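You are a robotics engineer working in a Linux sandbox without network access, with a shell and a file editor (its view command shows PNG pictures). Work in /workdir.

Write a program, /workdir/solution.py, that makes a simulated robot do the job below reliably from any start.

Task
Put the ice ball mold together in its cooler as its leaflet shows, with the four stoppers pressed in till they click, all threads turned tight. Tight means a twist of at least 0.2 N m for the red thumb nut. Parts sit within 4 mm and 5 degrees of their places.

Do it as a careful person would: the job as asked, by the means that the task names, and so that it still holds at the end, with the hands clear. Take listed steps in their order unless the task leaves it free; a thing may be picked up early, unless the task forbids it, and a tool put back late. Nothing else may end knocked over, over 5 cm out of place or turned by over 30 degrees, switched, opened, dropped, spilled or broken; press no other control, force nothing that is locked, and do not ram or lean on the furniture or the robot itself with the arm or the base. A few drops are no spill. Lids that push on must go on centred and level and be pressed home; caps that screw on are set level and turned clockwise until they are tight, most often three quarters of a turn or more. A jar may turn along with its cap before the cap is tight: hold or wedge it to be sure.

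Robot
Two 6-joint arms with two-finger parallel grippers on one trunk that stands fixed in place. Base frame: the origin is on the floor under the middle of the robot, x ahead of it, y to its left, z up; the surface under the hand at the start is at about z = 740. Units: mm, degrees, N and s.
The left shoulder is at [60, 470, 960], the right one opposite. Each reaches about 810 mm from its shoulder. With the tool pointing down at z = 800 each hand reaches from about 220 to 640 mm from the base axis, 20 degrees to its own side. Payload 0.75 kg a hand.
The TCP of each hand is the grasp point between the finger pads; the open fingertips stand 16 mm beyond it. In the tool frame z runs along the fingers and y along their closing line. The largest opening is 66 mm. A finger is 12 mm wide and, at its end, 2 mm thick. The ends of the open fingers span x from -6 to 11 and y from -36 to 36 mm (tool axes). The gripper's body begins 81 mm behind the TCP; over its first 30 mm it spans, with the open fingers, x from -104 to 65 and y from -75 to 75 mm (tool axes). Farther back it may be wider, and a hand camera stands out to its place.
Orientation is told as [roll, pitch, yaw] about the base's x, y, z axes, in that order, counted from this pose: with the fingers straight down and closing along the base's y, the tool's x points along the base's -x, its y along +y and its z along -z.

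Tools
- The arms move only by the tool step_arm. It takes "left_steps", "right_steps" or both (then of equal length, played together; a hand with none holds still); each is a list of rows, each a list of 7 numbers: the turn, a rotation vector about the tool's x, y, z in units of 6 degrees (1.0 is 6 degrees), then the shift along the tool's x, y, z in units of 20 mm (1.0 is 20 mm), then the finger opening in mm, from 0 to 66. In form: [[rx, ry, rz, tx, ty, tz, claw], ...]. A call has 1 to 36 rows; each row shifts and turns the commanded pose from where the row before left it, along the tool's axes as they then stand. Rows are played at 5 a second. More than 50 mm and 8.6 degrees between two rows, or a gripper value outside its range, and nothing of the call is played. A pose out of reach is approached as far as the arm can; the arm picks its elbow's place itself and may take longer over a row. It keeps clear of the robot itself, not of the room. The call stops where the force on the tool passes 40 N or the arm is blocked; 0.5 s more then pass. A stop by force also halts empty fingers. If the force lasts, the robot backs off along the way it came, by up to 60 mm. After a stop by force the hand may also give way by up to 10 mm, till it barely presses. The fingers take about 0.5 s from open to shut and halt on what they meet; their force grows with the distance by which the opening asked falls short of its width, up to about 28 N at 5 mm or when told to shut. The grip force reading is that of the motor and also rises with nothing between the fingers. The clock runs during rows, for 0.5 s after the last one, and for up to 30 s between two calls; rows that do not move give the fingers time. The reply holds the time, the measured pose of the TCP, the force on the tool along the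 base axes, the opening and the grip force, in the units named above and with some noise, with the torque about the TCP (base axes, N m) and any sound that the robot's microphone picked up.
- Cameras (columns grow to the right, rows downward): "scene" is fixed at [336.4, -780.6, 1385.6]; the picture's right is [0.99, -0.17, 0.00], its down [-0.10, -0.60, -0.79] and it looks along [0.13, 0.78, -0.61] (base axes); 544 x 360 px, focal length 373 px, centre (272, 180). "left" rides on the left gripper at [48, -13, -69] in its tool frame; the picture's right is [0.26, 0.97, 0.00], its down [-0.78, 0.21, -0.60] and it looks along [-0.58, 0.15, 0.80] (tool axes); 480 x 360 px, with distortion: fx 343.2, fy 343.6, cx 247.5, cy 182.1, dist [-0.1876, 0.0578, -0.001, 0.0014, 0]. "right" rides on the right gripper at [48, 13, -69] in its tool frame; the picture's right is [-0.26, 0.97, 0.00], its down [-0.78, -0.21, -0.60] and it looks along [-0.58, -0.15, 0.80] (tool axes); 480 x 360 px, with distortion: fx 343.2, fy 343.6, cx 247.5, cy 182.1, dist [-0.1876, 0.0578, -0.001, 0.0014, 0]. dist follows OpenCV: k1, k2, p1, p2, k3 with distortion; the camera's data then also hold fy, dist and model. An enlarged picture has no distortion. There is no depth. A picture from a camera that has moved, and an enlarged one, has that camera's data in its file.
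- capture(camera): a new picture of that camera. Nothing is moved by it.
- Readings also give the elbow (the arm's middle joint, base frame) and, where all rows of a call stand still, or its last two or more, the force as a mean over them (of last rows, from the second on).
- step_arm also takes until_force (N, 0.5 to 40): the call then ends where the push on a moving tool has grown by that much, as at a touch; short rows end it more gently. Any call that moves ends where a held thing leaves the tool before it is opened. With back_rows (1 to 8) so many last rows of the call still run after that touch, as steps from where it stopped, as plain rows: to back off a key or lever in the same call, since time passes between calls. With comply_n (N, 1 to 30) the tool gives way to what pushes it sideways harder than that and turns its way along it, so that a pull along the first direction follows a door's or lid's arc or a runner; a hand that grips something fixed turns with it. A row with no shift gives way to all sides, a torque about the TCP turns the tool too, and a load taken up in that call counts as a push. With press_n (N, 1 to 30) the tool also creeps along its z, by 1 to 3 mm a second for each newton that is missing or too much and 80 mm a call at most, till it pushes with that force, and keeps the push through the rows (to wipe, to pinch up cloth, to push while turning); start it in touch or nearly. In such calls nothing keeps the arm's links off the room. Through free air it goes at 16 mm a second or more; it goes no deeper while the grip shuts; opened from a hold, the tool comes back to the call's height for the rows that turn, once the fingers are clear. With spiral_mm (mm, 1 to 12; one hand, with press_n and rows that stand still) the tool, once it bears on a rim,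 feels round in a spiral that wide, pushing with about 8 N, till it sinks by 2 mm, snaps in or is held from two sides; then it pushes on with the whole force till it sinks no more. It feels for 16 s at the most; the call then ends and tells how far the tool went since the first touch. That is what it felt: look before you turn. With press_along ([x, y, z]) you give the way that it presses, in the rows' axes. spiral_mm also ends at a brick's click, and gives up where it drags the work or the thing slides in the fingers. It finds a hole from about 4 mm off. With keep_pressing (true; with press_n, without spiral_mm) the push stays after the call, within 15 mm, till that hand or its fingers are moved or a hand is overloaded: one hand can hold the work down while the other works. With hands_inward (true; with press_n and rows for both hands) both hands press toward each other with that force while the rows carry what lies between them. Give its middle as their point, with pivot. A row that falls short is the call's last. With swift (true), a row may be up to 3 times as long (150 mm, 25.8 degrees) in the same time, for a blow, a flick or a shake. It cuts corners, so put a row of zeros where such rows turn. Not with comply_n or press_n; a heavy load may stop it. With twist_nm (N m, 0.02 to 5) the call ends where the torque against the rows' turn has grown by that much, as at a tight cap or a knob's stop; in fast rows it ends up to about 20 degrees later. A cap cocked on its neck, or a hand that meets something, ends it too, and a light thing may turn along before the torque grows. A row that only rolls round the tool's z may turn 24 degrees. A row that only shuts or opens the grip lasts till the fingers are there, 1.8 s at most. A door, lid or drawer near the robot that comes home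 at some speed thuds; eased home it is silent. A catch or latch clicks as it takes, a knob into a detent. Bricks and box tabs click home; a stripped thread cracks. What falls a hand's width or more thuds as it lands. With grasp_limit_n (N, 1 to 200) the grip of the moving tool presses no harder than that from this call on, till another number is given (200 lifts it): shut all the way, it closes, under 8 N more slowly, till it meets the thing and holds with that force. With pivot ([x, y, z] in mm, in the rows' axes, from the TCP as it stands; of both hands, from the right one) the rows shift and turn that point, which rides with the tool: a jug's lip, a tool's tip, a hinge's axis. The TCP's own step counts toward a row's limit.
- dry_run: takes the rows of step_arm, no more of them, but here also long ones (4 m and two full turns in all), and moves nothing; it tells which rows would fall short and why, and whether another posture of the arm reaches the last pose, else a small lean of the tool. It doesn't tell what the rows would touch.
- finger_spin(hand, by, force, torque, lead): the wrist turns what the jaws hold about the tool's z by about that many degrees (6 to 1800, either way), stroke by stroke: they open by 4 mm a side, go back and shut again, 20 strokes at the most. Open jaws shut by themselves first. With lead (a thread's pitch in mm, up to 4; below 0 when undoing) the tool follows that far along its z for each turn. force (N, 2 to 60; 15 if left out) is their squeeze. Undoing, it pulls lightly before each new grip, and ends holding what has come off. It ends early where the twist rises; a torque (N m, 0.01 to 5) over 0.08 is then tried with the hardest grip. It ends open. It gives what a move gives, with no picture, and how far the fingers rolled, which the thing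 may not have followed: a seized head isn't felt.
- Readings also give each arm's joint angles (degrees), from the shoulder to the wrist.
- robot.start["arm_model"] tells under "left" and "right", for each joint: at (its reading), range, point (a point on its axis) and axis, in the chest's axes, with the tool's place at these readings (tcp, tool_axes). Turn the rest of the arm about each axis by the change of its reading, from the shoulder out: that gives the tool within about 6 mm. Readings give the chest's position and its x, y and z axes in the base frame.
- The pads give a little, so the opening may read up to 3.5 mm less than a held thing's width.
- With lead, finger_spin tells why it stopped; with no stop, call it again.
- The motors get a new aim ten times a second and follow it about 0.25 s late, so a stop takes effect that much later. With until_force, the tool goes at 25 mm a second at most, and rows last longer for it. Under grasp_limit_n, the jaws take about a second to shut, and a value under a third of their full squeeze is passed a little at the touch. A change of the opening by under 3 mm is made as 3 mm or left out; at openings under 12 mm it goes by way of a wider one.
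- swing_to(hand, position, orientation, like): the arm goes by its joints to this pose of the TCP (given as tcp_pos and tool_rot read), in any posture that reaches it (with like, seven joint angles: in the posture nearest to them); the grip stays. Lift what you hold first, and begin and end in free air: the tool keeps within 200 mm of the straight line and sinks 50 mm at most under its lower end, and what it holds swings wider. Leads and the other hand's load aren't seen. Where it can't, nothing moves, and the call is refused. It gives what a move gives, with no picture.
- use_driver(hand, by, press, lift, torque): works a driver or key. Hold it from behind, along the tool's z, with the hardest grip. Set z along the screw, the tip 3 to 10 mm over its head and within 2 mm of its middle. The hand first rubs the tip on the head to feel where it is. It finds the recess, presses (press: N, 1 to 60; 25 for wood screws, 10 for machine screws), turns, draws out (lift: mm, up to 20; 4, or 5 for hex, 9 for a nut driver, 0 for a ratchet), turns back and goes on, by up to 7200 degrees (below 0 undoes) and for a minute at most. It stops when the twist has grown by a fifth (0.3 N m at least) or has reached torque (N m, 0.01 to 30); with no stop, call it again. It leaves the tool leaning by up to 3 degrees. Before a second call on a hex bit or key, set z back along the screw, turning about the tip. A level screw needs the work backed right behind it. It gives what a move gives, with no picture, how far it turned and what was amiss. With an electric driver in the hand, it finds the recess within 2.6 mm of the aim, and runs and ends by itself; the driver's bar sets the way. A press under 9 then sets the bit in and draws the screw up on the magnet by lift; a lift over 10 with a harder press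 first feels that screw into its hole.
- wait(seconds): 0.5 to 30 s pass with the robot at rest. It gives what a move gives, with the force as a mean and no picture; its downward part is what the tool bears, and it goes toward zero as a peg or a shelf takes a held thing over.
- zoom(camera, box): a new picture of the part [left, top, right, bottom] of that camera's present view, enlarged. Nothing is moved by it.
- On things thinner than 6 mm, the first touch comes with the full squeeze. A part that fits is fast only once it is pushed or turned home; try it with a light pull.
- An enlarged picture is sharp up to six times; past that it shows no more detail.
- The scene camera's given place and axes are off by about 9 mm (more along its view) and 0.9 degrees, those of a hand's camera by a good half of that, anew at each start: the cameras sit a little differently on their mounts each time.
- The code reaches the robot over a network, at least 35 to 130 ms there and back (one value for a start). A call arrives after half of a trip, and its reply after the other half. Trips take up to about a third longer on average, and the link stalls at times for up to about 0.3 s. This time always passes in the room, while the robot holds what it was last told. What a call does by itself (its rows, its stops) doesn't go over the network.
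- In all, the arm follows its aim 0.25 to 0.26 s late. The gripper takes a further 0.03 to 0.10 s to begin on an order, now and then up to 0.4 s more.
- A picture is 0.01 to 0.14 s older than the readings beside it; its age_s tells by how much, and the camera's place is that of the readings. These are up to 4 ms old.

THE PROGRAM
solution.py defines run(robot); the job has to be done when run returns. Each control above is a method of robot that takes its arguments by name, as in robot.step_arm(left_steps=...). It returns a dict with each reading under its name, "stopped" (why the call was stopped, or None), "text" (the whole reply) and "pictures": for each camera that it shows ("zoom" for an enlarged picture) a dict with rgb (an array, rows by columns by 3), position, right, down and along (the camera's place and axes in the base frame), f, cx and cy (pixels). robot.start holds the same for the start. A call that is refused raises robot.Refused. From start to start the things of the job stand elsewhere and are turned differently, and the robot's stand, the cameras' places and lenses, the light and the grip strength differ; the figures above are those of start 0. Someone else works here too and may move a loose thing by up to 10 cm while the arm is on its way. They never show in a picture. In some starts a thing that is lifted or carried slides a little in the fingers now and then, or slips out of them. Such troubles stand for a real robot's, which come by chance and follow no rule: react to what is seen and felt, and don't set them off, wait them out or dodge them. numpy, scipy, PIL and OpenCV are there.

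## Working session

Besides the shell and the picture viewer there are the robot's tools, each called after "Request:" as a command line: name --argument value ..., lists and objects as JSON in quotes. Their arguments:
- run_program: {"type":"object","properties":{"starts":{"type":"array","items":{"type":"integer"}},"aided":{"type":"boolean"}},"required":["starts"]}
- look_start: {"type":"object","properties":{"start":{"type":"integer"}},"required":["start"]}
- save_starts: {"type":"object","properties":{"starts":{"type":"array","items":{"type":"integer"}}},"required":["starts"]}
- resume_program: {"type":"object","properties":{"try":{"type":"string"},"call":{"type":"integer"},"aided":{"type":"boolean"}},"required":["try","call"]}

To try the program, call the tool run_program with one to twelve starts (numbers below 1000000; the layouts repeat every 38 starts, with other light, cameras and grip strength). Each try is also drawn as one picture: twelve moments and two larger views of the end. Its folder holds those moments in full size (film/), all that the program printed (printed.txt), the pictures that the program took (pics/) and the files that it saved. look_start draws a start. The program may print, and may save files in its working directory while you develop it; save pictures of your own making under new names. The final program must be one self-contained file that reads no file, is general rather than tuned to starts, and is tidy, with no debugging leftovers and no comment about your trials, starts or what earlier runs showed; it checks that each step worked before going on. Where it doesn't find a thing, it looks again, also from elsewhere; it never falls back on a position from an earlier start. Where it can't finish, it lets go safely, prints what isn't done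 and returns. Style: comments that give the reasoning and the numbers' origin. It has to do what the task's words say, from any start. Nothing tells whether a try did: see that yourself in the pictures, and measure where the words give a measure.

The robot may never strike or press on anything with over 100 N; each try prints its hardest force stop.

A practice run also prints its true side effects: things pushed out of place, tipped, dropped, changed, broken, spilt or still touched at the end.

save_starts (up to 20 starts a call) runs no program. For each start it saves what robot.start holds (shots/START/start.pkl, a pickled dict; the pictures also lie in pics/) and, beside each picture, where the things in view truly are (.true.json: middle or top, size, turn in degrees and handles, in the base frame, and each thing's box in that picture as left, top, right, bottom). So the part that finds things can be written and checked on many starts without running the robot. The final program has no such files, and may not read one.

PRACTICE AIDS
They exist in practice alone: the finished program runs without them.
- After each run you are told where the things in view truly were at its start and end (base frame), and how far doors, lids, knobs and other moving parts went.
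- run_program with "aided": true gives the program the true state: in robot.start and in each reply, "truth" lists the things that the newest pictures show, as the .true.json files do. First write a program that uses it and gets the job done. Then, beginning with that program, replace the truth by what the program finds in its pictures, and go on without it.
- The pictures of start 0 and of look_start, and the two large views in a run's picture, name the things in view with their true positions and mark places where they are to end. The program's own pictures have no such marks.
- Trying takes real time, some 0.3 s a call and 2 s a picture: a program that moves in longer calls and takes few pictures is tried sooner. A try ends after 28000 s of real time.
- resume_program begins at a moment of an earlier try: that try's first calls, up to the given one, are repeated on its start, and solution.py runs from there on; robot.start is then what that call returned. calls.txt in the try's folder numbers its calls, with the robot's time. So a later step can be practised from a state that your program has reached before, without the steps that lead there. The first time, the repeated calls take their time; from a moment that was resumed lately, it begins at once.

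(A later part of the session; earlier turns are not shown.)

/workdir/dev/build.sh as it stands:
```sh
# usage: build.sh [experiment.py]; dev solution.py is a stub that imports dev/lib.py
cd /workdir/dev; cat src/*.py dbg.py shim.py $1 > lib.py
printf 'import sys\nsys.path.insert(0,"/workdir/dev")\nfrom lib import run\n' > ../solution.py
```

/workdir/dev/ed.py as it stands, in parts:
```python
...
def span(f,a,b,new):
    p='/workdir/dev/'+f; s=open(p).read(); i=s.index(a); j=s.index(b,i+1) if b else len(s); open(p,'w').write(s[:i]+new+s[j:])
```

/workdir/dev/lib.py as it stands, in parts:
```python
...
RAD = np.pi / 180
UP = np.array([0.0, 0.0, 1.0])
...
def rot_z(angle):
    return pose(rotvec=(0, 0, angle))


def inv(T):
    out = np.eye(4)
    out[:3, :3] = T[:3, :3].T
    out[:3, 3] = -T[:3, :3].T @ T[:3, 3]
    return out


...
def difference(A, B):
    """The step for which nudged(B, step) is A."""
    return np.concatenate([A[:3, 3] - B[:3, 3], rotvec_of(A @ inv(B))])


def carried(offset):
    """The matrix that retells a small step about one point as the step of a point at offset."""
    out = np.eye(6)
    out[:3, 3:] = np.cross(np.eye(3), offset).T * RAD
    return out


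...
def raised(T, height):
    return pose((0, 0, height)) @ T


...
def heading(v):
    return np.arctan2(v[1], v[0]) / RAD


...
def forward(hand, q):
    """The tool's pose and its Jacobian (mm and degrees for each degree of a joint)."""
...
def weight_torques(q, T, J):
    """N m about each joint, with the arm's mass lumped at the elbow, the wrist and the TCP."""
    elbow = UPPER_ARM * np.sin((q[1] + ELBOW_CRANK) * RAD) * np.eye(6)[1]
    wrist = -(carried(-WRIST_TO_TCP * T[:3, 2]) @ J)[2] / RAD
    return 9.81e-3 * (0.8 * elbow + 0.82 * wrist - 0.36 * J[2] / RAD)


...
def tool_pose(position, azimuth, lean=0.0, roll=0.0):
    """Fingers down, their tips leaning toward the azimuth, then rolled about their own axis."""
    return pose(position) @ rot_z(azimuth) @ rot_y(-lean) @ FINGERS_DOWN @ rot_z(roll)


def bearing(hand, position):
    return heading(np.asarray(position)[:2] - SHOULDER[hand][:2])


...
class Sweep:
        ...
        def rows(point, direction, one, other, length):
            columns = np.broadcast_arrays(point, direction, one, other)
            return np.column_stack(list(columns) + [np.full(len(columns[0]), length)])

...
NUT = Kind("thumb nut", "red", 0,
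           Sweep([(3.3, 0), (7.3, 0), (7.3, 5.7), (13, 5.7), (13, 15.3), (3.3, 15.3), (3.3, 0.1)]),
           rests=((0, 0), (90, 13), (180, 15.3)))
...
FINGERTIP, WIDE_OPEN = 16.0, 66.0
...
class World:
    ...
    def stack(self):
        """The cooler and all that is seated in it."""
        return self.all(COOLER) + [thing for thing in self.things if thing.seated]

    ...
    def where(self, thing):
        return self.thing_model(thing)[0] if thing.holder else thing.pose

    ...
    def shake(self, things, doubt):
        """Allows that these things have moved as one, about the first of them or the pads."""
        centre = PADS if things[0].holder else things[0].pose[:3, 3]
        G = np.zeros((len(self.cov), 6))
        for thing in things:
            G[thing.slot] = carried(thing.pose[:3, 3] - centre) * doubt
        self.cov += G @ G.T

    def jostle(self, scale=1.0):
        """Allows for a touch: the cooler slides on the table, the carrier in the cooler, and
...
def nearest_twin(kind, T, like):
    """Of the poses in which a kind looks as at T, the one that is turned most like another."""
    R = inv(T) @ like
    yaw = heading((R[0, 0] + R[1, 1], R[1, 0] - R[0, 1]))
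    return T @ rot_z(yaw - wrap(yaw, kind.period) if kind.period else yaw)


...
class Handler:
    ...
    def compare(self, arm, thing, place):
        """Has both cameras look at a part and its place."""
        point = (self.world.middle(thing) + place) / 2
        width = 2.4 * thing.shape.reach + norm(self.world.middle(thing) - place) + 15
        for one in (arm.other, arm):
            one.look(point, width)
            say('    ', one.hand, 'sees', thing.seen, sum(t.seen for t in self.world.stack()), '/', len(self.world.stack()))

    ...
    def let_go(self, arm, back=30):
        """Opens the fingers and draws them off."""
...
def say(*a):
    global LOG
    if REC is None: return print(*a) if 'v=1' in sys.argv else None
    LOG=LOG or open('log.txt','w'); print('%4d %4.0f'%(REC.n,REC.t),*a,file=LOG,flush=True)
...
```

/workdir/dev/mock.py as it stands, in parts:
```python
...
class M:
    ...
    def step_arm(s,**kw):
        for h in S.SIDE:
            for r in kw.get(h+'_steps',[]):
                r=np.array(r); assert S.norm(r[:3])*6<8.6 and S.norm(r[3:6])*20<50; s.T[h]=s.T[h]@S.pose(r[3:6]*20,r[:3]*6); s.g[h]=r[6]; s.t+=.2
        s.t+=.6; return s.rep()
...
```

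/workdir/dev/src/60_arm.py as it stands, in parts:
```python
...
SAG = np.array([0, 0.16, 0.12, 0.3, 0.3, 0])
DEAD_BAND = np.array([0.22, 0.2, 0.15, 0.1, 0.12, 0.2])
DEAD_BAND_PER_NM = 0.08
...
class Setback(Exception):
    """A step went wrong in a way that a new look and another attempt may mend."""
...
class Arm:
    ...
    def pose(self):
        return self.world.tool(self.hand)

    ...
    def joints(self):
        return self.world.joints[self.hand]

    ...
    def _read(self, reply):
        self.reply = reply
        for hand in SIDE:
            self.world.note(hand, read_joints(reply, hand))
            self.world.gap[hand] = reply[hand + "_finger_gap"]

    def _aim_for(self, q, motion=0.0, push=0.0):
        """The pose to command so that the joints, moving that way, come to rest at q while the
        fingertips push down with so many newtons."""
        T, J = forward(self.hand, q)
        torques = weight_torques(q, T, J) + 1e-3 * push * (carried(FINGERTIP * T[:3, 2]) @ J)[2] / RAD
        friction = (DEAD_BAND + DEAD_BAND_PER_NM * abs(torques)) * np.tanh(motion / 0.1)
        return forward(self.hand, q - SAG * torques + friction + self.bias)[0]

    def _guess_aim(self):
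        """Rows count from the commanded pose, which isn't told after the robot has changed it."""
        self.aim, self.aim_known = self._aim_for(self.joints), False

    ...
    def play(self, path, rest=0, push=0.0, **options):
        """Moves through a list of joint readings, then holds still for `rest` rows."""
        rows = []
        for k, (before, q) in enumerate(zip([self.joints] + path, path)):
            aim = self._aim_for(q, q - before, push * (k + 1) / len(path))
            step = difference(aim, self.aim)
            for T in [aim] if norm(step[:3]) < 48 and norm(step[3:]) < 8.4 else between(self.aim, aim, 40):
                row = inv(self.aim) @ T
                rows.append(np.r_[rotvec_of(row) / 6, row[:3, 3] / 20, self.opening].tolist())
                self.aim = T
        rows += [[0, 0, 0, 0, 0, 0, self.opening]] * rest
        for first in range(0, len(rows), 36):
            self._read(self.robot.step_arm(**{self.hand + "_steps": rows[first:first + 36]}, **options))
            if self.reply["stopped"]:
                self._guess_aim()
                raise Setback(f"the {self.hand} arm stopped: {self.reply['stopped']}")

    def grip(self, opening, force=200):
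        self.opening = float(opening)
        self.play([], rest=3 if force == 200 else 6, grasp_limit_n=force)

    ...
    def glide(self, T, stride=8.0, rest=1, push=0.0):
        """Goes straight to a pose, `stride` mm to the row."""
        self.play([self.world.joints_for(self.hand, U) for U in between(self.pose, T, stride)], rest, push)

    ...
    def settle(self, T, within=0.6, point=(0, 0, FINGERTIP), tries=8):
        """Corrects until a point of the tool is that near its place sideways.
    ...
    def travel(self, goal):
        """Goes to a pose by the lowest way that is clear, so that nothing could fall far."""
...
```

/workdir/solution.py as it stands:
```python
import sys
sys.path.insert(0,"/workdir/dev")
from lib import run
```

```bash
cd /workdir/dev && cat src/80_plan.py src/85_handle.py src/90_job.py
```

```text
# ----------------------------------------------------------------------------
# Choosing a hand and a grip.
# ----------------------------------------------------------------------------

# The pads close on a point at `height` on the part's axis, `depth` behind the fingertips. The
# part is `width` thick there, and gives by up to `give` under the `force`, of which 200 means
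# all there is. The hand may pitch about the closing line by up to `pitch`.
Grip = namedtuple("Grip", "height depth width opening pitch force give", defaults=(200, 0))
GRIPS = {COOLER: Grip(40, 8, 12.6, 34, 45),     # by a wall
         PAN: Grip(19, 8, 11.2, 30, 40),        # by its tab
         CARRIER: Grip(26, 8, 13.2, 30, 35),    # by its post
         CUP: Grip(24, 4, 56, 63, 30, 12, 15),
         DOME: Grip(38.5, 4, 16, 28, 35),       # by its neck
         PLATE: Grip(17.5, 7, 11.4, 24, 40),    # by its tab
         NUT: Grip(11, 5, 25.8, 36, 30),
         STOPPER: Grip(16.5, 4, 16, 24, 120, 200, 5),
         HOOD: Grip(112, 7, 31.4, 50, 35)}      # by its knob
COOLER_WALL = 78.7

# Where both hands reach into the cooler nearly upright, with all of it still on the table.
WORKPLACE = (345.0, 30.0)

# The arm takes the part from the pose `start` to `goal`, with the tool at `hold` in its axes.
Plan = namedtuple("Plan", "cost arm hold start goal")


def hold_of(kind, pitch):
    """The tool's pose in a part's axes. A nut goes on the tool's axis, about which it is spun."""
    grip = GRIPS[kind]
    return (pose(UP * grip.height) @ rot_y(-pitch) @ FINGERS_DOWN
            @ pose((0 if kind is NUT else -PADS[0], 0, grip.depth - FINGERTIP)))


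def backed(T, distance):
    return T @ pose((0, 0, -distance))


def nearest_twin(kind, T, like):
    """Of the poses in which a kind looks as at T, the one that is turned most like another."""
    R = inv(T) @ like
    yaw = heading((R[0, 0] + R[1, 1], R[1, 0] - R[0, 1]))
    return T @ rot_z(yaw - wrap(yaw, kind.period) if kind.period else yaw)


class Planner:
    """Weighs grips by the strain on the arm and by the room that they leave."""

    def __init__(self, world, arms):
        self.world, self.arms = world, arms

    def cheapest(self, arm, thing, options, limit):
        """Takes (extra cost, tool poses, result) options; returns the best (cost, result)."""
        best = (limit, None)
        rated = [(extra + max(arm.strain(poses[0]), arm.strain(poses[-1])), poses, result)
                 for extra, poses, result in options]
        for cost, poses, result in sorted(rated, key=lambda one: one[0]):
            if cost >= best[0]:
                break
            for T in poses:
                room = self.world.room(arm.skin(T, GRIPS[thing.kind].opening, False), (thing,))
                cost += np.inf if room < 0.5 else 4 / room - 0.2
                if cost >= best[0]:
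                    break
            else:
                best = (cost, result)
        return best

    def best_pick(self, arm, thing, hold, limit):
        options = []
        for yaw in range(0, 360, thing.kind.period or 15):
            T = thing.pose @ rot_z(yaw) @ hold
            if T[2, 2] < -0.6:
                # Pads that don't close level would first push the part into the table.
                options.append((30 * T[2, 1] ** 2, [T, backed(T, 12), backed(T, 35), raised(T, 20)],
                                thing.pose @ rot_z(yaw)))
        return self.cheapest(arm, thing, options, limit)

    def best_put(self, arm, thing, hold, goal, entry, limit):
        options = []
        for yaw in range(0, 360, thing.kind.period or 15):
            T = goal @ rot_z(yaw) @ hold
            options.append((0, [T, raised(T, entry + 15)], goal @ rot_z(yaw)))
        return self.cheapest(arm, thing, options, limit)

    def transfer(self, thing, goal, entry, limit=30.0, pitches=None):
        """The best Plan that takes a thing to a pose from `entry` mm above it, or None."""
        kind, best = thing.kind, None
        pitches = pitches or range(-GRIPS[kind].pitch, GRIPS[kind].pitch + 1, 5)
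        spins = range(0, kind.period, 15) if kind in (CARRIER, HOOD) else (0,)
        for pitch, spin, arm in product(sorted(pitches, key=abs), spins, self.arms):
            hold = rot_z(spin) @ hold_of(kind, pitch)
            cost = sum((abs(pitch) - lean_of(T)) ** 2 for T in (thing.pose, goal)) / 40 ** 2
            put_cost, twin = self.best_put(arm, thing, hold, goal, entry, limit - cost)
            if twin is not None:
                pick_cost, start = self.best_pick(arm, thing, hold, limit - cost - put_cost)
                if start is not None:
                    limit = cost + put_cost + pick_cost
                    best = Plan(limit, arm, hold, start, twin)
        return best

    def lane(self):
        """Poses along which the cooler can slide toward the robot, between the boards."""
        cooler = self.world.all(COOLER)[0]
        points = np.vstack([apply(thing.pose, thing.shape.point[::3])
                            for thing in self.world.known() if thing is not cooler])
        (x0, y, z), half = cooler.pose[:3, 3], COOLER.radius
        square, left, way = nearest_twin(COOLER, np.eye(4), cooler.pose), points[:, 1] > y, []
        for x in np.linspace(x0, WORKPLACE[0], int(abs(x0 - WORKPLACE[0]) / 5) + 2):
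            abreast = abs(points[:, 0] - x) < half + 10
            low = points[abreast & ~left, 1].max(initial=-300) + half
            high = points[abreast & left, 1].min(initial=300) - half
            margin = min(12, (high - low) / 2)
            y = np.clip(WORKPLACE[1], low + margin, high - margin)
            if margin < 3:
                break
            way.append(pose((x, y, z)) @ square)
        return way

    def slide(self, way):
        """The best Plan that takes the cooler by a wall and along that way, or None."""
        cooler, best = self.world.all(COOLER)[0], None
        options = []
        for wall, aside, flip, pitch in product(range(0, 360, 90), (0, -40, 40), (0, 180), range(-45, 46, 5)):
            hold = rot_z(wall) @ pose((aside, COOLER_WALL, 0)) @ rot_z(flip) @ hold_of(COOLER, pitch)
            T = cooler.pose @ hold
            # A pull that misses the middle would twist the wall in the fingers.
            lever = T[1, 3] - cooler.pose[1, 3]
            options.append(((pitch / 30) ** 2 + (lever / 45) ** 2,
                            [T, backed(T, 35)] + [U @ hold for U in way[4::8] + way[-1:]], hold))
        for arm in self.arms:
            cost, hold = self.cheapest(arm, cooler, options, best.cost if best else 40)
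            if hold is not None:
                best = Plan(cost, arm, hold, cooler.pose, way[-1])
        return best


# ----------------------------------------------------------------------------
# Taking and setting down.
# ----------------------------------------------------------------------------


class Handler:
    """Picks and places under the eyes of both cameras."""

    def __init__(self, world, arms):
        self.world, self.arms = world, arms

    def confirm(self, arm, thing, point, width):
        """Looks at a thing, and allows for more and more of a shift until it is seen."""
        glance = arm.look(point, width)
        group = self.world.stack() if thing.kind is COOLER else [thing]
        before = self.world.cov.copy()
        for scale in (2, 5):
            if not thing.seen:
                self.world.shake(group, scale * (SLIDE if thing.holder else 2 * NUDGE))
                glance.track(thing)
        if not thing.seen:
            self.world.cov = before
        return thing.seen

    def take(self, plan, thing):
        """Closes a hand on a thing, checking on the way that nobody has moved it."""
        world, arm, grip = self.world, plan.arm, GRIPS[thing.kind]

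        def grasp():
            return nearest_twin(thing.kind, thing.pose, plan.start) @ plan.hold

        arm.opening = WIDE_OPEN
        arm.travel(arm.pulled_in(backed(grasp(), 60 + thing.kind.radius)))
        for back in (22 + grip.depth, None):
            if not self.confirm(arm, thing, world.middle(thing), 3 * thing.shape.reach + 20):
                thing.misses = 3
            if thing.lost or norm(difference(grasp(), plan.start @ plan.hold)) > 12:
                raise Setback(f"the {thing} isn't where it was")
            if back:
                arm.opening = float(grip.opening)
                arm.glide(backed(grasp(), back), 12, rest=2)
        play = (grip.opening - grip.width) / 2
        arm.settle(backed(grasp(), 18 + grip.depth), min(play / 3, 1.2))
        arm.glide(grasp(), 5)
        arm.settle(grasp(), 1.0, tries=2)
        arm.grip(0, grip.force)
        say('   took', thing, 'gap', arm.gap, difference(arm.pose, grasp()))
        if not grip.width - grip.give - 4.5 < arm.gap < grip.width + 2.5:
            thing.misses = 3
            raise Setback(f"the fingers didn't close on the {thing}")
        # The pads centre the part and square it along their closing line.
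        ideal = inv(plan.hold)
        shift = carried(PADS - ideal[:3, 3]) @ difference(inv(arm.pose) @ grasp() @ ideal, ideal)
        local = nudged(ideal, carried(ideal[:3, 3] - PADS) @ (shift * (1, 0, 1, 0, 1, 0)))
        world.put(thing, local, SLIDE, holder=arm.hand)
        arm.load, thing.seated = thing, False
        if grip.give:
            # The pads themselves give by 1.3 mm.
            thing.shape = Shape(*thing.shape.sweeps, squash=min((arm.gap + 1.3) / grip.width, 1))

    def check_load(self, arm):
        """Measures anew how the part lies in the fingers."""
        thing = arm.load
        self.world.shake([thing], SLIDE)
        before = thing.pose
        seen = self.confirm(arm, thing, self.world.middle(thing), 2.6 * thing.shape.reach + 10)
        say('   load', thing, seen, 'gap', arm.gap, difference(thing.pose, before))
        if arm.gap < 5:
            raise Setback(f"the {thing} slipped out of the fingers")

    def lift(self, arm):
        """Raises a part straight out of its place."""
        arm.glide(arm.pulled_in(raised(arm.pose, 22)), 6, rest=2)
        self.check_load(arm)

    def watch(self, arm):
        """Posts the idle hand at its own side of the cooler, to see what the load hides."""
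        point = self.world.all(COOLER)[0].pose[:3, 3] + UP * 80
        T = next(arm.viewpoints(point, 400, slant=55, roll=0), None)
        if T is None:
            arm.park()
        elif norm(difference(T, arm.pose)) > 30:
            arm.opening = WIDE_OPEN
            arm.travel(T)

    def compare(self, arm, thing, place):
        """Has both cameras look at a part and its place."""
        point = (self.world.middle(thing) + place) / 2
        width = 2.4 * thing.shape.reach + norm(self.world.middle(thing) - place) + 15
        for one in (arm.other, arm):
            one.look(point, width)
            say('    ', one.hand, 'sees', thing.seen, sum(t.seen for t in self.world.stack()), '/', len(self.world.stack()))

    def insert(self, plan, seat):
        """Lowers the held part into a seat. Where it stands up on a rim, it lifts and aims anew."""
        world, arm, thing = self.world, plan.arm, plan.arm.load

        def target(height):
            return raised(nearest_twin(thing.kind, seat.pose(), plan.goal) @ inv(thing.pose), height)

        arm.travel(arm.pulled_in(target(seat.entry + 22)))
        self.watch(arm.other)
        self.check_load(arm)
        self.compare(arm, thing, seat.pose()[:3, 3])
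        for attempt in range(5):
            arm.glide(target(seat.entry + 4))
            arm.settle(target(seat.entry + 4), 1.2, thing.pose[:3, 3])
            world.shake([thing], SLIDE * (1 if attempt else 0.3))
            self.compare(arm, thing, seat.pose()[:3, 3])
            arm.settle(target(seat.entry + 3), seat.play, thing.pose[:3, 3])
            say('   above', difference(world.where(thing), target(seat.entry + 3) @ thing.pose))
            if self._descend(arm, seat, target):
                return
            world.jostle()
            arm.glide(raised(arm.pose, 4))
        raise Setback(f"the {thing} doesn't go into its place")

    def _descend(self, arm, seat, target):
        """Goes down in short steps, so that the soft arm never presses more than a few newtons."""
        first = seat.entry - 3.5
        for height in np.linspace(first, seat.stop, int(max(first - seat.stop, 0) / 12) + 2):
            for push in (0, 3, 6):
                arm.glide(target(height), 3, push=push)
                lag = arm.pose[2, 3] - target(height)[2, 3]
                say('   down', round(height, 1), push, difference(self.world.where(arm.load), target(height) @ arm.load.pose))
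                if lag < (1.8 if height > seat.stop else -1):
                    break
            if lag > 1.8:
                return height + lag < seat.stop + seat.drop
        return True

    def let_go(self, arm, back=30):
        """Opens the fingers and draws them off."""
        thing = arm.load
        if thing:
            self.world.put(thing, self.world.where(thing), (2, 2, 2, 3, 3, 2))
            thing.shape = thing.kind.shape
        arm.load = None
        arm.grip(GRIPS[thing.kind].opening if thing else max(arm.opening, min(arm.gap + 8, WIDE_OPEN)))
        arm.glide(arm.pulled_in(raised(backed(arm.pose, back / 2), back / 2)))


# ----------------------------------------------------------------------------
# The job, in the leaflet's order.
# ----------------------------------------------------------------------------


class Seat:
    """A part's place, counted from the part that it sits on.

    The part first meets the others `entry` mm above the place, where it may be `play` mm off
    to the side, and it drops freely to `stop` mm above it.
    """

    def __init__(self, kind, under, offset, entry, play, drop=0.0, stop=0.0):
        self.kind, self.under, self.offset = kind, under, offset
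        self.entry, self.play, self.drop, self.stop = entry, play, drop, stop
        self.thing = None

    def pose(self):
        """Level, and with x along the rods."""
        return self.under.taken_pose() @ pose(self.offset)

    def taken_pose(self):
        T = self.thing.pose
        if self.under:
            T = nearest_twin(self.kind, T, self.pose())
        return pose(T[:3, 3], UP * heading(T[:, 0]))


def leaflet(cooler):
    """The seats in the order of the leaflet's steps, beginning with the cooler itself."""
    base = Seat(COOLER, None, None, 0, 0)
    base.thing = cooler
    pan = Seat(PAN, base, (0, 0, 10), 46, 0.7, 12)
    carrier = Seat(CARRIER, base, (0, 0, 40), 16, 0.7, 6)
    cups = [Seat(CUP, carrier, (sx * MOLD_AT[0], sy * MOLD_AT[1], 1), 5, 0.5, 2.8)
            for sy, sx in product((-1, 1), (1, -1))]
    domes = [Seat(DOME, cup, (0, 0, 29), 7, 0.5, 3.3) for cup in cups]
    plate = Seat(PLATE, carrier, (0, 0, 61), 21, 0.5, 5)
    nuts = [Seat(NUT, carrier, (s * ROD_AT[0], 0, 66.4), 15.6, 0.4, 3, stop=9) for s in (1, -1)]
    stoppers = [Seat(STOPPER, dome, (0, 0, 36), 9, 0.4, 2.5, stop=4) for dome in domes]
    hood = Seat(HOOD, base, (0, 0, 48), 82, 0.7, 4)
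    return [base, pan, carrier, *cups, *domes, plate, *nuts, *stoppers, hood]


class Job:
    def __init__(self, robot):
        self.world = World()
        self.arms = [Arm(robot, self.world, hand) for hand in ("right", "left")]
        self.arms[0].other, self.arms[1].other = self.arms[::-1]
        self.survey = Survey(self.world, self.arms)
        self.planner = Planner(self.world, self.arms)
        self.handler = Handler(self.world, self.arms)
        self.seats = []

    def look_round(self):
        world = self.world
        self.survey.first_look()
        self.survey.find(PARTS, lambda: not any(thing.lost for thing in world.all(*PARTS)),
                         world.all(SOCKET)[2].pose[:3, 3])
        self.seats = leaflet(world.all(COOLER)[0])

    def fetch_cooler(self, seat):
        """Slides the cooler to where both hands reach into it."""
        world, cooler = self.world, seat.thing
        self.survey.find((COOLER,), lambda: not cooler.lost, cooler.pose[:3, 3])
        way = self.planner.lane()
        plan = self.planner.slide(way)
        arm = plan.arm
        arm.other.park()
        self.handler.take(plan, cooler)
        stations = [arm.pose] + [raised(T @ inv(cooler.pose), 0.5) for T in way]
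        arm.play([world.joints_for(arm.hand, T) for A, B in zip(stations, stations[1:])
                  for T in between(A, B, 7)], rest=1)
        arm.settle(stations[-1], 2.0)
        self.handler.let_go(arm, 50)
        arm.bias[:], arm.opening = 0, WIDE_OPEN
        T = nearest_twin(COOLER, cooler.pose, np.eye(4))
        world.put(cooler, pose((*T[:2, 3], TABLE), UP * heading(T[:, 0])), (3, 3, 0.3, 0.1, 0.1, 2))
        arm.view(world.middle(cooler), 350)
        self.handler.confirm(arm, cooler, None, None)

    def fill(self, seat):
        world, handler = self.world, self.handler

        def loose():
            return [thing for thing in world.all(seat.kind) if not (thing.lost or thing.seated)]

        last = [thing.pose[:3, 3] for thing in world.all(seat.kind) if thing.lost and thing.pose is not None]
        self.survey.find((seat.kind,), loose, last[0] if last else None)
        plan = thing = None
        for one in loose():
            better = self.planner.transfer(one, seat.pose(), seat.entry, plan.cost if plan else 30)
            if better:
                plan, thing = better, one
        if not plan:
            raise Setback(f"no hand can bring a {seat.kind} to its place")
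        arm = plan.arm
        say('plan', thing, arm.hand, round(plan.cost, 1), thing.pose[:3, 3], 'lean', round(180 - lean_of(thing.pose @ plan.hold)), round(180 - lean_of(plan.goal @ plan.hold)))
        if SIDE[arm.hand] * (thing.pose[1, 3] - self.seats[0].thing.pose[1, 3]) < -70:
            arm.other.park()
        else:
            handler.watch(arm.other)
        handler.take(plan, thing)
        handler.lift(arm)
        handler.insert(plan, seat)
        if seat.kind in SMALL_PARTS:
            return experiment(self, plan, seat)
        handler.let_go(arm)
        arm.grip(WIDE_OPEN)
        world.jostle()
        handler.compare(arm, thing, seat.pose()[:3, 3])
        say('   rests', difference(nearest_twin(thing.kind, thing.pose, seat.pose()), seat.pose()))
        seat.thing, thing.seated, thing.covered = thing, True, seat.kind is PAN
        world.assume(thing, nearest_twin(thing.kind, seat.pose(), thing.pose), (0.8, 0.8, 0.3, 0.3, 0.3, 1), seat.under.thing)

    def recover(self):
        for arm in self.arms:
            if arm.opening < WIDE_OPEN:
                self.handler.let_go(arm)
                arm.grip(WIDE_OPEN)

    def step(self, seat):
        for _ in range(3):
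            try:
                return self.fill(seat) if seat.under else self.fetch_cooler(seat)
            except Setback as trouble:
                say("SETBACK", trouble)
                self.recover()
        raise Setback("gave up")
```

```bash
cd /workdir/dev && cat shim.py xc.py x5.py ed.py show.py dbg.py
```

```text
# ---- dev shim
import json, traceback, glob, re
START=int((re.findall(r'start(\d+)',os.getcwd())+['1'])[0])
cv2.setNumThreads(1)
class Rec:
    def __init__(s,robot): s.r=robot; s.start=robot.start; s.Refused=robot.Refused; s.n=0; s.log=[]; s.t=0; s.truth=robot.start.get('truth')
    def __getattr__(s,name):
        if name.startswith('__'): raise AttributeError(name)
        def f(**kw):
            s.n+=1; r=getattr(s.r,name)(**kw); s.t=r.get('t',s.t); s.last=r; s.truth=r.get('truth') or s.truth
            s.log.append((name,kw,{k:v for k,v in r.items() if k!='pictures'}))
            extra={k:v for k,v in r.items() if not k.startswith(('left','right','chest')) and k not in('t','text','pictures','truth') and v is not None and (not hasattr(v,'__len__') or len(v))}
            if extra and name!='zoom': say('  [%s]'%name,extra)
            return r
        return f
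REC=None; LOG=None
def say(*a):
    global LOG
    if REC is None: return print(*a) if 'v=1' in sys.argv else None
    LOG=LOG or open('log.txt','w'); print('%4d %4.0f'%(REC.n,REC.t),*a,file=LOG,flush=True)
_pic0=Arm.picture; _sight0=Glance.sight
def _sg(self,t,within=np.inf):
    f=_sight0(self,t,within); s=f[0]
    if within==np.inf and s.share>.3 and (s.support<.5 or s.fill<.3 or s.surprise>25): say('    miss %s share %.2f sup %.2f fill %.2f sur %.0f'%(t,s.share,s.support,s.fill,s.surprise))
    return f
Glance.sight=_sg
def _picture(self,*a,**k):
    p=_pic0(self,*a,**k); os.makedirs('g',exist_ok=True); w=self.world; c=w.cov; w.cov=c.astype(np.float32); before=pickle.dumps(w); w.cov=c
    pickle.dump((before,self.hand,{k:(cv2.imencode('.jpg',v,[cv2.IMWRITE_JPEG_QUALITY,97,cv2.IMWRITE_JPEG_SAMPLING_FACTOR,cv2.IMWRITE_JPEG_SAMPLING_FACTOR_444])[1] if k=='rgb' else v) for k,v in p.items()}),open('g/%04d.pkl'%REC.n,'wb'))
    return p
Arm.picture=_picture
Arm.__getstate__=lambda s:{k:v for k,v in s.__dict__.items() if k!='robot'}
def dump(w):
    for t in w.known(): T=w.where(t); say('   ',t,T[:3,3],round(heading(T[:,0]),1),round(lean_of(T),1))

_play0=Arm.play
def _play(self,path,rest=0,push=0.,**o):
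    q0=self.joints.copy(); known=self.aim_known; b=self.bias.copy(); _play0(self,path,rest,push,**o)
    if path and REC: pickle.dump(dict(n=REC.n,hand=self.hand,q0=q0,path=np.array(path),aim=inverse(self.hand,self.aim),q=self.joints.copy(),push=push,rest=rest,known=known,bias=b,load=self.load and self.load.kind.name,F=self.reply[self.hand+'_ft_force']),open('moves.pkl','ab'))
Arm.play=_play
class Stop(Exception): pass
def checkpoint(job,extra=None):
    os.makedirs('ck',exist_ok=True); pickle.dump((job,extra),open('ck/%04d.pkl'%REC.n,'wb')); say('== checkpoint',REC.n,extra if isinstance(extra,int) else '')
def resume(robot):
    f=open('/workdir/dev/resume.txt').read().strip(); job,extra=pickle.load(open(f,'rb')); REC.n=int(f[-8:-4])
    for a in job.arms: a.robot=REC
    for t in job.world.things: t.__dict__.setdefault('covered',t.seated and t.kind is PAN)
    new=leaflet(job.seats[0].thing)
    for a,b in zip(new,job.seats): a.thing=b.thing
    if not isinstance(extra,int): extra=(extra[0],new[job.seats.index(extra[1])])
    job.seats=new
    return job,extra
def run(robot):
    global REC
    REC=Rec(robot); k=0
    if robot.start['t']>1: job,k=resume(robot)
    else: job=Job(REC); job.look_round()
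    try:
        for i in range(k,len(job.seats)): checkpoint(job,i); job.step(job.seats[i])
    except (Stop,Setback) as e: print(repr(e))
    dump(job.world)
class Stop(Exception): pass
def checkpoint(job,extra=None):
    os.makedirs('ck',exist_ok=True); pickle.dump((job,extra),open('ck/%04d.pkl'%REC.n,'wb')); say('== checkpoint',REC.n,extra if isinstance(extra,int) else '')
def resume(robot):
    f=open('/workdir/dev/resume.txt').read().strip(); job,extra=pickle.load(open(f,'rb')); REC.n=int(f[-8:-4])
    for a in job.arms: a.robot=REC
    for t in job.world.things: t.__dict__.setdefault('covered',t.seated and t.kind is PAN)
    new=leaflet(job.seats[0].thing)
    for a,b in zip(new,job.seats): a.thing=b.thing
    if not isinstance(extra,int): extra=(extra[0],new[job.seats.index(extra[1])])
    job.seats=new
    return job,extra
def run(robot):
    global REC
    REC=Rec(robot); k=0
    if robot.start['t']>1: job,k=resume(robot)
    else: job=Job(REC); job.look_round()
    try:
        for i in range(k,len(job.seats)): checkpoint(job,i); job.step(job.seats[i])
    except (Stop,Setback) as e: print(repr(e))
    dump(job.world)
def experiment(job,plan,seat):
    w=job.world; h=job.handler; arm=plan.arm; t=arm.load; K=t.kind; H=arm.hand
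    def rel(): return difference(nearest_twin(K,w.where(t),seat.pose()),seat.pose())
    def target(z): return raised(nearest_twin(K,seat.pose(),plan.goal)@inv(t.pose),z)
    def see(tag,s=1): w.jostle(s); w.shake([t],(1,1,2,1,1,1)); h.compare(arm,t,seat.pose()[:3,3]); say(tag,rel(),'cooler',w.stack()[0].pose[:2,3],round(heading(w.stack()[0].pose[:,0]),1))
    if K is NUT:
        for z,p in ((7,3),(5,3),(4,6)): arm.glide(target(z),3,push=p); say('down',z,p,rel())
        h.let_go(arm); see('rests')
        P=lambda: tool_pose(t.pose[:3,3]+UP*(11-5+16),bearing(H,t.pose[:3,3]),0,-60)
        arm.travel(raised(P(),25)); see('rests'); T=P()
        arm.glide(T,5); arm.settle(T,0.6); say('at',difference(arm.pose,T))
        for k in range(6):
            r=REC.finger_spin(hand=H,by=720,force=15,torque=0.3,lead=1.0); arm._read(r)
            say(r[H+'_ft_torque'],r[H+'_ft_force'],arm.gap,arm.joints[5],'tool',difference(arm.pose,T)); see('spun',3)
            if rel()[2]<.7 and k and last<.7: break
            last=rel()[2]
        arm._guess_aim(); arm.opening=40.; arm.glide(raised(arm.pose,30))
    else:
        if job.seats.index(seat)%2:
            for p in (0,6,12,18,24): arm.glide(target(0),3,push=p); say('push',p,rel(),arm.reply[H+'_ft_force'])
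            arm.glide(arm.pose); h.let_go(arm); see('rests')
        else:
            h.let_go(arm); see('rests'); arm.grip(0)
            P=lambda z: tool_pose(seat.pose()[:3,3]+UP*(23+z),bearing(H,t.pose[:3,3]),0,0)@pose((-3.85,0,-16))
            arm.travel(P(25)); see('rests'); arm.glide(P(10)); arm.settle(P(10),.7)
            for p in (0,6,12,18,24,30): arm.glide(P(0),3,push=p); say('push',p,difference(arm.pose,P(0)),arm.reply[H+'_ft_force'])
            arm.glide(P(30)); see('pressed')
    seat.thing,t.seated=t,True
def sub(f,a,b):
    p='/workdir/dev/'+f; s=open(p).read(); assert s.count(a)==1,(s.count(a),a); open(p,'w').write(s.replace(a,b))
def span(f,a,b,new):
    p='/workdir/dev/'+f; s=open(p).read(); i=s.index(a); j=s.index(b,i+1) if b else len(s); open(p,'w').write(s[:i]+new+s[j:])
# show.py RUN START [calls... | a-b] : replays pictures with the current code and draws the estimates
import sys,glob; from lib import *; from util import *
def load(f):
    b,h,p=pickle.load(open(f,'rb')); p['rgb']=cv2.imdecode(p['rgb'],1); w=pickle.loads(b); w.cov=w.cov.astype(float); w.__dict__.setdefault('rear',None); return w,h,p
def files(run,start,sel=()):
    fs=sorted(glob.glob('/workdir/runs/%03d_start%s/g/*.pkl'%(int(run),start))); n=lambda f:int(f[-8:-4]); out=[]
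    for s in sel:
        a,_,b=s.partition('-'); out+=[f for f in fs if int(a)<=n(f)<=int(b or a)]
    return out if sel else fs
if __name__=='__main__':
    opt=dict(a.split('=') for a in sys.argv if '=' in a); A=[a for a in sys.argv if '=' not in a]; ims=[]; k=float(opt.get('k',1))
    for f in files(A[1],A[2],A[3:]):
        w,h,p=load(f); g=Glance(w,h,p)
        if opt.get('v'): print(f[-8:-4])
        if not opt.get('pre'): g.track_all()
        if opt.get('s'): g.search(*PARTS)
        im=cv2.resize(p['rgb'],None,fx=k,fy=k,interpolation=cv2.INTER_CUBIC) if opt.get('raw') else overlay(g,p['rgb'],k); cv2.putText(im,f[-8:-4]+h[0],(3,14),0,.5,(255,255,0)); ims.append(im)
    sheet(ims,int(opt.get('c',min(len(ims),4 if k<=1 else 2))))
def rectify(g,rgb,T,xr,zr,k=20):
    """picture laid on the plane through T's z axis that faces the camera; grid every mm (ticks)"""
    eye=apply(inv(T),g.camera[:3,3]); side=unit(np.cross(UP,eye)); xs=np.arange(xr[0],xr[1],1/k); zs=np.arange(zr[1],zr[0],-1/k)
    P=xs[None,:,None]*side+zs[:,None,None]*UP; im=View.sample(rgb,g.view.project(apply(inv(g.camera)@T,P)),cv2.INTER_CUBIC).copy()
    for x in range(int(xr[0]),int(xr[1])+1):
        for z in range(int(zr[0]),int(zr[1])+1):
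            cv2.circle(im,(int((x-xr[0])*k),int((zr[1]-z)*k)),2 if x%5==0 and z%5==0 else 0,(0,0,255) if x or z else (0,0,0),-1)
    return im,90-np.arccos(unit(eye)[2])/RAD
import pickle, time, sys, os
np.set_printoptions(precision=2, suppress=True, linewidth=200)
def overlay(g,rgb,k=1):
    im=cv2.resize(np.ascontiguousarray(rgb),None,fx=k,fy=k,interpolation=cv2.INTER_CUBIC); w=g.world; back=inv(g.camera); K=[(t,back@w.where(t)) for t in w.known() if g.in_frame(t)]
    for t,T in K:
        s=Sighting.__new__(Sighting); s.view,s.shape,s.pose=g.view,t.shape,T; s.others=[(o.shape,inv(U)) for o,U in K if o is not t and o.kind not in BOARDS and norm(U[:3,3]-T[:3,3])<t.shape.reach+o.shape.reach+60]
        s._choose_edges(); U=g.view.project(apply(T,t.shape.point[s.index]))
        for u,o in zip(U,s.outline): cv2.circle(im,tuple(np.round((u+0.5)*k-0.5).astype(int).tolist()),0 if k<2 else 1,((0,255,0) if t.seen else (255,0,0)) if o else (255,0,255),-1)
    cs,_=cv2.findContours(cv2.resize(g.view.clear,None,fx=k,fy=k),cv2.RETR_LIST,cv2.CHAIN_APPROX_SIMPLE); cv2.drawContours(im,cs,-1,(255,255,0),1)
    return im
def _kind(name): return next(k for k in globals().values() if isinstance(k,Kind) and k.name==name)
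def _shape(name): return _kind(name).shape
Kind.__reduce__=lambda s:(_kind,(s.name,))
def _sq(name,q): return _shape(name) if q==1 else Shape(*_shape(name).sweeps,squash=q)
Shape.__reduce__=lambda s:(_sq,(next(k.name for k in globals().values() if isinstance(k,Kind) and k.body is s.sweeps[0]),s.scale[1]))
```

```bash
cd /workdir && ls runs | tail -8 && ls runs/024_start1 && ls runs/024_start1/ck && grep -n -A60 "checkpoint 410" runs/024_start1/log.txt | cut -c1-220 | head -120; df -h /workdir | tail -1
```

```text
018_start8
019_start8
020_start8
021_start8
022_start8
023_start8
024_start1
024_start11
calls.txt
ck
film
film.png
g
log.txt
moves.pkl
pics
printed.txt
solution.py
0052.pkl
0071.pkl
0108.pkl
0137.pkl
0168.pkl
0199.pkl
0229.pkl
0255.pkl
0284.pkl
0312.pkl
0344.pkl
0371.pkl
0410.pkl
0468.pkl
0529.pkl
0576.pkl
0610.pkl
0652.pkl
0684.pkl
227: 410  610 == checkpoint 410 12
228- 410  610 plan thumb nut left 1.1 [557.01 221.19 747.68] lean 0 0
229- 420  631    took thumb nut gap 24.4 [-0.96  0.05 -1.16 -0.18  0.18  0.09]
230- 422  633    load thumb nut True gap 24.4 [-0.33 -0.08  0.35  0.21 -0.83  0.03]
231- 424  637    load thumb nut True gap 24.4 [-0.06  0.02  0.08 -0.03 -0.29 -0.01]
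232- 425  637      right sees True 3 / 12
233- 426  637      left sees True 3 / 12
234- 428  640      right sees True 3 / 12
235- 429  640      left sees True 3 / 12
236- 434  645    above [-0.11 -0.46  0.3   0.04 -0.    0.13]
237- 435  646    down 12.1 0 [-0.82  0.42  0.43 -0.01 -0.08  0.12]
238- 436  647    down 9.0 0 [-0.4   0.11  0.93  0.16  0.01  0.14]
239- 437  648    down 9.0 3 [-0.61  0.61 -0.6   0.19  0.02  0.14]
240- 438  650    down 9.0 6 [-0.61  0.61 -0.6   0.19  0.02  0.14]
241- 439  651 down 7 3 [-0.5   0.59  5.76  0.04 -0.13 -0.  ]
242- 440  652 down 5 3 [-0.45  0.44  5.78  0.03 -0.13  0.  ]
243- 441  653 down 4 6 [-0.17  0.13  5.64 -0.08 -0.23  0.  ]
244- 444  656      right sees True 3 / 12
245- 445  656      left sees True 2 / 12
246- 445  656 rests [-0.36 -0.04  6.04 -0.03  0.36  0.  ] cooler [341.3   63.03] -0.7
247- 447  658      right sees True 3 / 12
248- 448  658      left sees True 2 / 12
249- 448  658 rests [-0.3   0.21  5.87 -0.01  0.43  0.  ] cooler [341.3   63.08] -0.7
250- 449  661 at [ 0.28  0.48  1.34 -0.21 -0.14  0.19]
251- 450  704   [finger_spin] {'stopped': 'the arm has no room for the strokes', 'fingers rolled': 266.0, 'strokes': 6}
252- 450  704 [0.03, 0.07, 0.03] [-3.0, 2.1, 0.6] 25.2 173.59179802844702 tool [  0.32  -0.12   0.94   0.62  -0.13 125.67]
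253- 451  704      right sees False 2 / 12
254- 452  704      left sees True 5 / 12
255- 452  704 spun [-0.11  0.05  5.22 -0.31  0.19  0.  ] cooler [341.28  63.29] -0.9
256- 453  730   [finger_spin] {'stopped': 'the arm has no room for the strokes', 'fingers rolled': 3.0, 'strokes': 3}
257- 453  730 [0.0, 0.38, 0.0] [2.7, -2.8, 0.5] 25.2 175.378998289913 tool [ -0.75   0.98  -0.87   0.46  -1.3  123.29]
258- 454  730      right sees False 2 / 12
259- 455  730      left sees True 5 / 12
260- 455  730 spun [-0.14  0.14  5.1  -0.07 -0.05  0.  ] cooler [341.49  63.32] -0.9
261- 456  782   [finger_spin] {'stopped': 'the arm has no room for the strokes', 'fingers rolled': 84.0, 'strokes': 4}
262- 456  782 [-0.11, 0.05, 0.04] [-4.6, 5.7, -0.2] 24.8 153.77826630718602 tool [ -2.26   2.56  -0.44   0.83  -2.06 144.79]
263- 457  782      right sees False 2 / 12
264- 458  782      left sees True 6 / 12
265- 458  782 spun [-0.09  0.13  5.06 -0.18 -0.36 -0.  ] cooler [341.16  64.39] -0.6
266- 459  831   [finger_spin] {'stopped': 'the arm has no room for the strokes', 'fingers rolled': 63.0, 'strokes': 4}
267- 459  831 [0.11, 0.2, 0.0] [7.0, -7.8, 0.3] 25.0 175.36772874999056 tool [ -4.12   3.88  -5.45   0.78  -3.36 122.27]
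268- 460  831      right sees False 2 / 12
269- 461  831      left sees True 7 / 12
270- 461  831 spun [ 0.17  0.18  5.23 -0.08 -0.47 -0.  ] cooler [341.35  63.29] -0.6
271- 462  887   [finger_spin] {'stopped': 'the force on the tool changed by as much as was asked; the commanded pose is now the measured one', 'fingers rolled': 61.0, 'strokes': 2}
272- 462  887 [-0.18, -0.16, -0.01] [-0.6, 0.6, -1.3] 65.9 -118.20303227065126 tool [-1.35  0.64 10.2   2.61 -2.02 55.96]
273- 463  887      right sees True 2 / 12
274- 464  887      left sees True 4 / 12
275- 464  887 spun [ 0.19  0.1   4.54 -0.34  0.23 -0.  ] cooler [340.77  63.53] -0.2
276- 465  893   [finger_spin] {'stopped': 'the jaws are shut, and hold nothing', 'fingers rolled': 0.0, 'strokes': 0}
277- 465  893 [-0.09, -0.04, -0.01] [2.5, -3.6, -0.2] 0.0 -118.20303227065126 tool [-1.45  0.47 10.2   2.61 -2.02 55.96]
278- 466  893      right sees True 2 / 12
279- 467  893      left sees True 3 / 12
280- 467  893 spun [ 0.2   0.2   4.63 -0.12  0.09 -0.  ] cooler [340.75  63.49] -0.2
281- 468  895 == checkpoint 468 13
282- 468  895 plan thumb nut left 1.1 [556.34 271.35 747.62] lean 0 0
283- 477  909    took thumb nut gap 24.8 [-0.59  0.49 -1.69 -0.23 -0.06  0.24]
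284- 479  911    load thumb nut True gap 24.8 [-0.44 -0.05  0.3   0.4  -0.52 -0.  ]
285- 481  918    load thumb nut True gap 24.8 [ 0.21  0.1  -0.21 -0.28  0.33 -0.04]
286- 482  918      right sees True 5 / 13
287- 483  918      left sees True 4 / 13
/dev/vda        252G  2.8G   79G   4% /
```

View /workdir/start0/pics/000_scene.png

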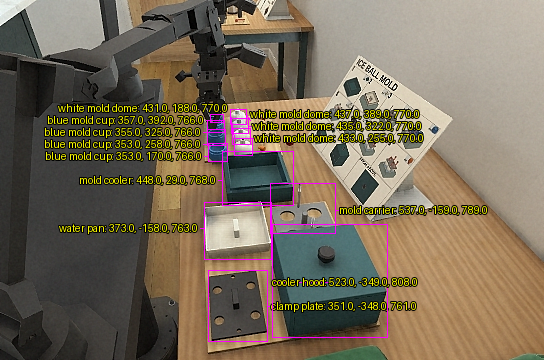

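```bash
cd /workdir/dev && cat > e1.py <<'EOF'
from ed import *
span('src/60_arm.py','    def _aim_for(','    def _guess_aim','''    def _aim_for(self, q, motion=0.0, push=0.0):
        """The pose to command so that the joints, moving that way, come to rest at q while the
        fingertips push down with so many newtons."""
        T, J = forward(self.hand, q)
        pushing = 1e-3 * push * (carried(FINGERTIP * T[:3, 2]) @ J)[2] / RAD
        torques = weight_torques(q, T, J) + pushing
        friction = (DEAD_BAND + DEAD_BAND_PER_NM * abs(torques)) * np.tanh((motion - SAG * pushing) / 0.1)
        return forward(self.hand, q - SAG * torques + friction + self.bias)[0]

''')
span('src/60_arm.py','        rows += [[0, 0, 0, 0, 0, 0, self.opening]] * rest','    def grip(','''        self._send(rows + [[0, 0, 0, 0, 0, 0, self.opening]] * rest, **options)

    def _send(self, rows, **options):
        for first in range(0, len(rows), 36):
            self._read(self.robot.step_arm(**{self.hand + "_steps": rows[first:first + 36]}, **options))
            if self.reply["stopped"]:
                self._guess_aim()
                raise Setback(f"the {self.hand} arm stopped: {self.reply['stopped']}")

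    def roll(self, angle, stride):
        """Turns the last joint alone, `stride` degrees to the row; returns the N m against it."""
        count = int(np.ceil(abs(angle) / stride))
        self.aim = self.aim @ rot_z(angle)
        self._send([[0, 0, angle / count / 6, 0, 0, 0, self.opening]] * count)
        return -np.sign(angle) * forward(self.hand, self.joints)[0][:3, 2] @ self.reply[self.hand + "_ft_torque"]

''')
EOF
python e1.py
cat xc.py > x6.py; cat >> x6.py <<'EOF'
def experiment(job,plan,seat):
    w=job.world; h=job.handler; arm=plan.arm; t=arm.load; K=t.kind; H=arm.hand
    def rel(): return difference(nearest_twin(K,w.where(t),seat.pose()),seat.pose())
    def see(tag,s=1): w.jostle(s); w.shake([t],(1,1,1,1,1,1)); h.compare(arm,t,seat.pose()[:3,3]); say(tag,rel(),'cooler',w.stack()[0].pose[:2,3],round(heading(w.stack()[0].pose[:,0]),1))
    if K is NUT:
        def target(z): return raised(nearest_twin(K,seat.pose(),plan.goal)@inv(t.pose),z)
        for z,p in ((7,3),(5,3)): arm.glide(target(z),3,push=p); say('down',z,p,rel())
        h.let_go(arm); see('rests')
        P=lambda: tool_pose(t.pose[:3,3]+UP*22,bearing(H,t.pose[:3,3]),0,-150)
        arm.travel(raised(P(),25)); see('rests')
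        arm.glide(P(),5)
        first=job.seats.index(seat)==12
        for k in range(12):
            arm.settle(P(),0.6); say('at',difference(arm.pose,P()),arm.joints)
            if rel()[2]<(1.6 if first else -9) or k>8:
                arm.grip(0); q0=arm.joints[5]; a=0; tq=0; top=0
                while a<295 and tq<(0.45 if first else 0.7) and top<25:
                    d=12 if tq<.1 else 2; a+=d; tq=arm.roll(d,6); top+=tq>.1; say('  a',a,round(arm.joints[5]-q0-a,2),round(tq,3),arm.reply[H+'_ft_torque'],arm.gap,arm.reply[H+'_grasp_force'])
                arm.grip(36); see('tight',3); arm.roll(-a,24)
                if a<295: break
            else:
                arm.grip(0,8); say('gap',arm.gap,arm.reply[H+'_grasp_force']); T=arm.pose
                for a in (150,150): q0=arm.joints[5]; tq=arm.roll(a,24); say('  tq',round(tq,3),round(arm.joints[5]-q0-a,2),arm.gap,arm.pose[:3,3]-T[:3,3],arm.reply[H+'_ft_force'])
                arm.grip(36); say('  back',round(arm.roll(-300,24),3))
            see('spun',2)
        arm.glide(raised(arm.pose,30))
    else:
        h.let_go(arm); see('rests'); arm.grip(0)
        P=lambda z: tool_pose(seat.pose()[:3,3]+UP*(23+z),bearing(H,t.pose[:3,3]),0,0)@pose((-3.85,0,-16))
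        arm.travel(P(25)); see('rests'); arm.glide(P(8)); arm.settle(P(8),.7)
        for p in (0,6,12,18,24,30,36,42):
            arm.glide(P(0),3,push=p,rest=2); say('push',p,difference(arm.pose,P(0)),arm.reply[H+'_ft_force'])
            if arm.reply.get('heard'): break
        arm.glide(P(30)); arm.grip(66); see('pressed')
    seat.thing,t.seated=t,True
EOF
sh build.sh x6.py; echo /workdir/runs/024_start1/ck/0410.pkl > resume.txt; python -c "import lib"; grep -n "snap" ../runs/024_start*/log.txt | cut -c1-200; sed -n 405,412p ../runs/024_start1/calls.txt | cut -c1-200
```

```text
../runs/024_start1/log.txt:382: 602 1420   [step_arm] {'heard': 'snap'}
405 605.4 s step_arm
406 606.8 s step_arm
407 608.5 s step_arm
408 609.9 s step_arm
409 610.1 s zoom
410 610.6 s zoom
411 616.7 s step_arm
412 622.8 s step_arm
```

Request:
resume_program --try "024_start1" --call 410

```text
start 1: the program ran to its end; ended at 1176 s after 471 calls; force stops 0; side effects: none; picture: runs/025_start1/film.png
truly, at the start (base frame, mm): mold cooler middle [427.0, 87.0, 768.0], turned -89.0 degrees; water pan middle [386.0, -117.0, 763.0], turned -89.0 degrees; mold carrier middle [550.0, -114.0, 789.0], turned -89.0 degrees; blue mold cup middle [388.0, 430.0, 766.0], turned -89.0 degrees; white mold dome middle [468.0, 431.0, 770.0], turned -89.0 degrees; blue mold cup middle [389.0, 363.0, 766.0], turned -89.0 degrees; white mold dome middle [469.0, 364.0, 770.0], turned -89.0 degrees; blue mold cup middle [390.0, 296.0, 766.0], turned -89.0 degrees; white mold dome middle [470.0, 297.0, 770.0], turned -89.0 degrees; blue mold cup middle [392.0, 229.0, 766.0], turned -89.0 degrees; white mold dome middle [472.0, 230.0, 770.0], turned -89.0 degrees; clamp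 plate middle [369.0, -307.0, 761.0], turned -89.0 degrees; cooler hood middle [541.0, -304.0, 808.0], turned -89.0 degrees; orange stopper middle [548.0, 444.0, 761.0], turned -89.0 degrees; orange stopper middle [549.0, 402.0, 761.0], turned -89.0 degrees; orange stopper middle [549.0, 360.0, 761.0], turned -89.0 degrees
truly, at the end (base frame, mm): mold cooler middle [334.0, 63.0, 768.0], turned -93.0 degrees; water pan middle [335.0, 64.0, 765.0], turned -3.0 degrees; mold carrier middle [328.0, 63.0, 829.0], turned -2.0 degrees; blue mold cup middle [357.0, 28.0, 803.0], turned 54.0 degrees; white mold dome middle [298.0, 99.0, 845.0], turned -4.0 degrees; blue mold cup middle [360.0, 97.0, 803.0], turned -61.0 degrees; white mold dome middle [361.0, 28.0, 836.0], turned 74.0 degrees; blue mold cup middle [293.0, 99.0, 811.0], turned -37.0 degrees; white mold dome middle [364.0, 96.0, 836.0], turned 76.0 degrees; blue mold cup middle [290.0, 31.0, 811.0], turned -164.0 degrees; white mold dome middle [294.0, 30.0, 845.0], turned -120.0 degrees; clamp plate middle [333.0, 64.0, 862.0], turned -3.0 degrees; cooler hood middle [541.0, -304.0, 808.0], turned -89.0 degrees; orange stopper middle [548.0, 444.0, 761.0], turned -89.0 degrees; orange stopper middle [549.0, 402.0, 761.0], turned -89.0 degrees; orange stopper middle [549.0, 360.0, 761.0], turned -89.0 degrees
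Setback('gave up')
```

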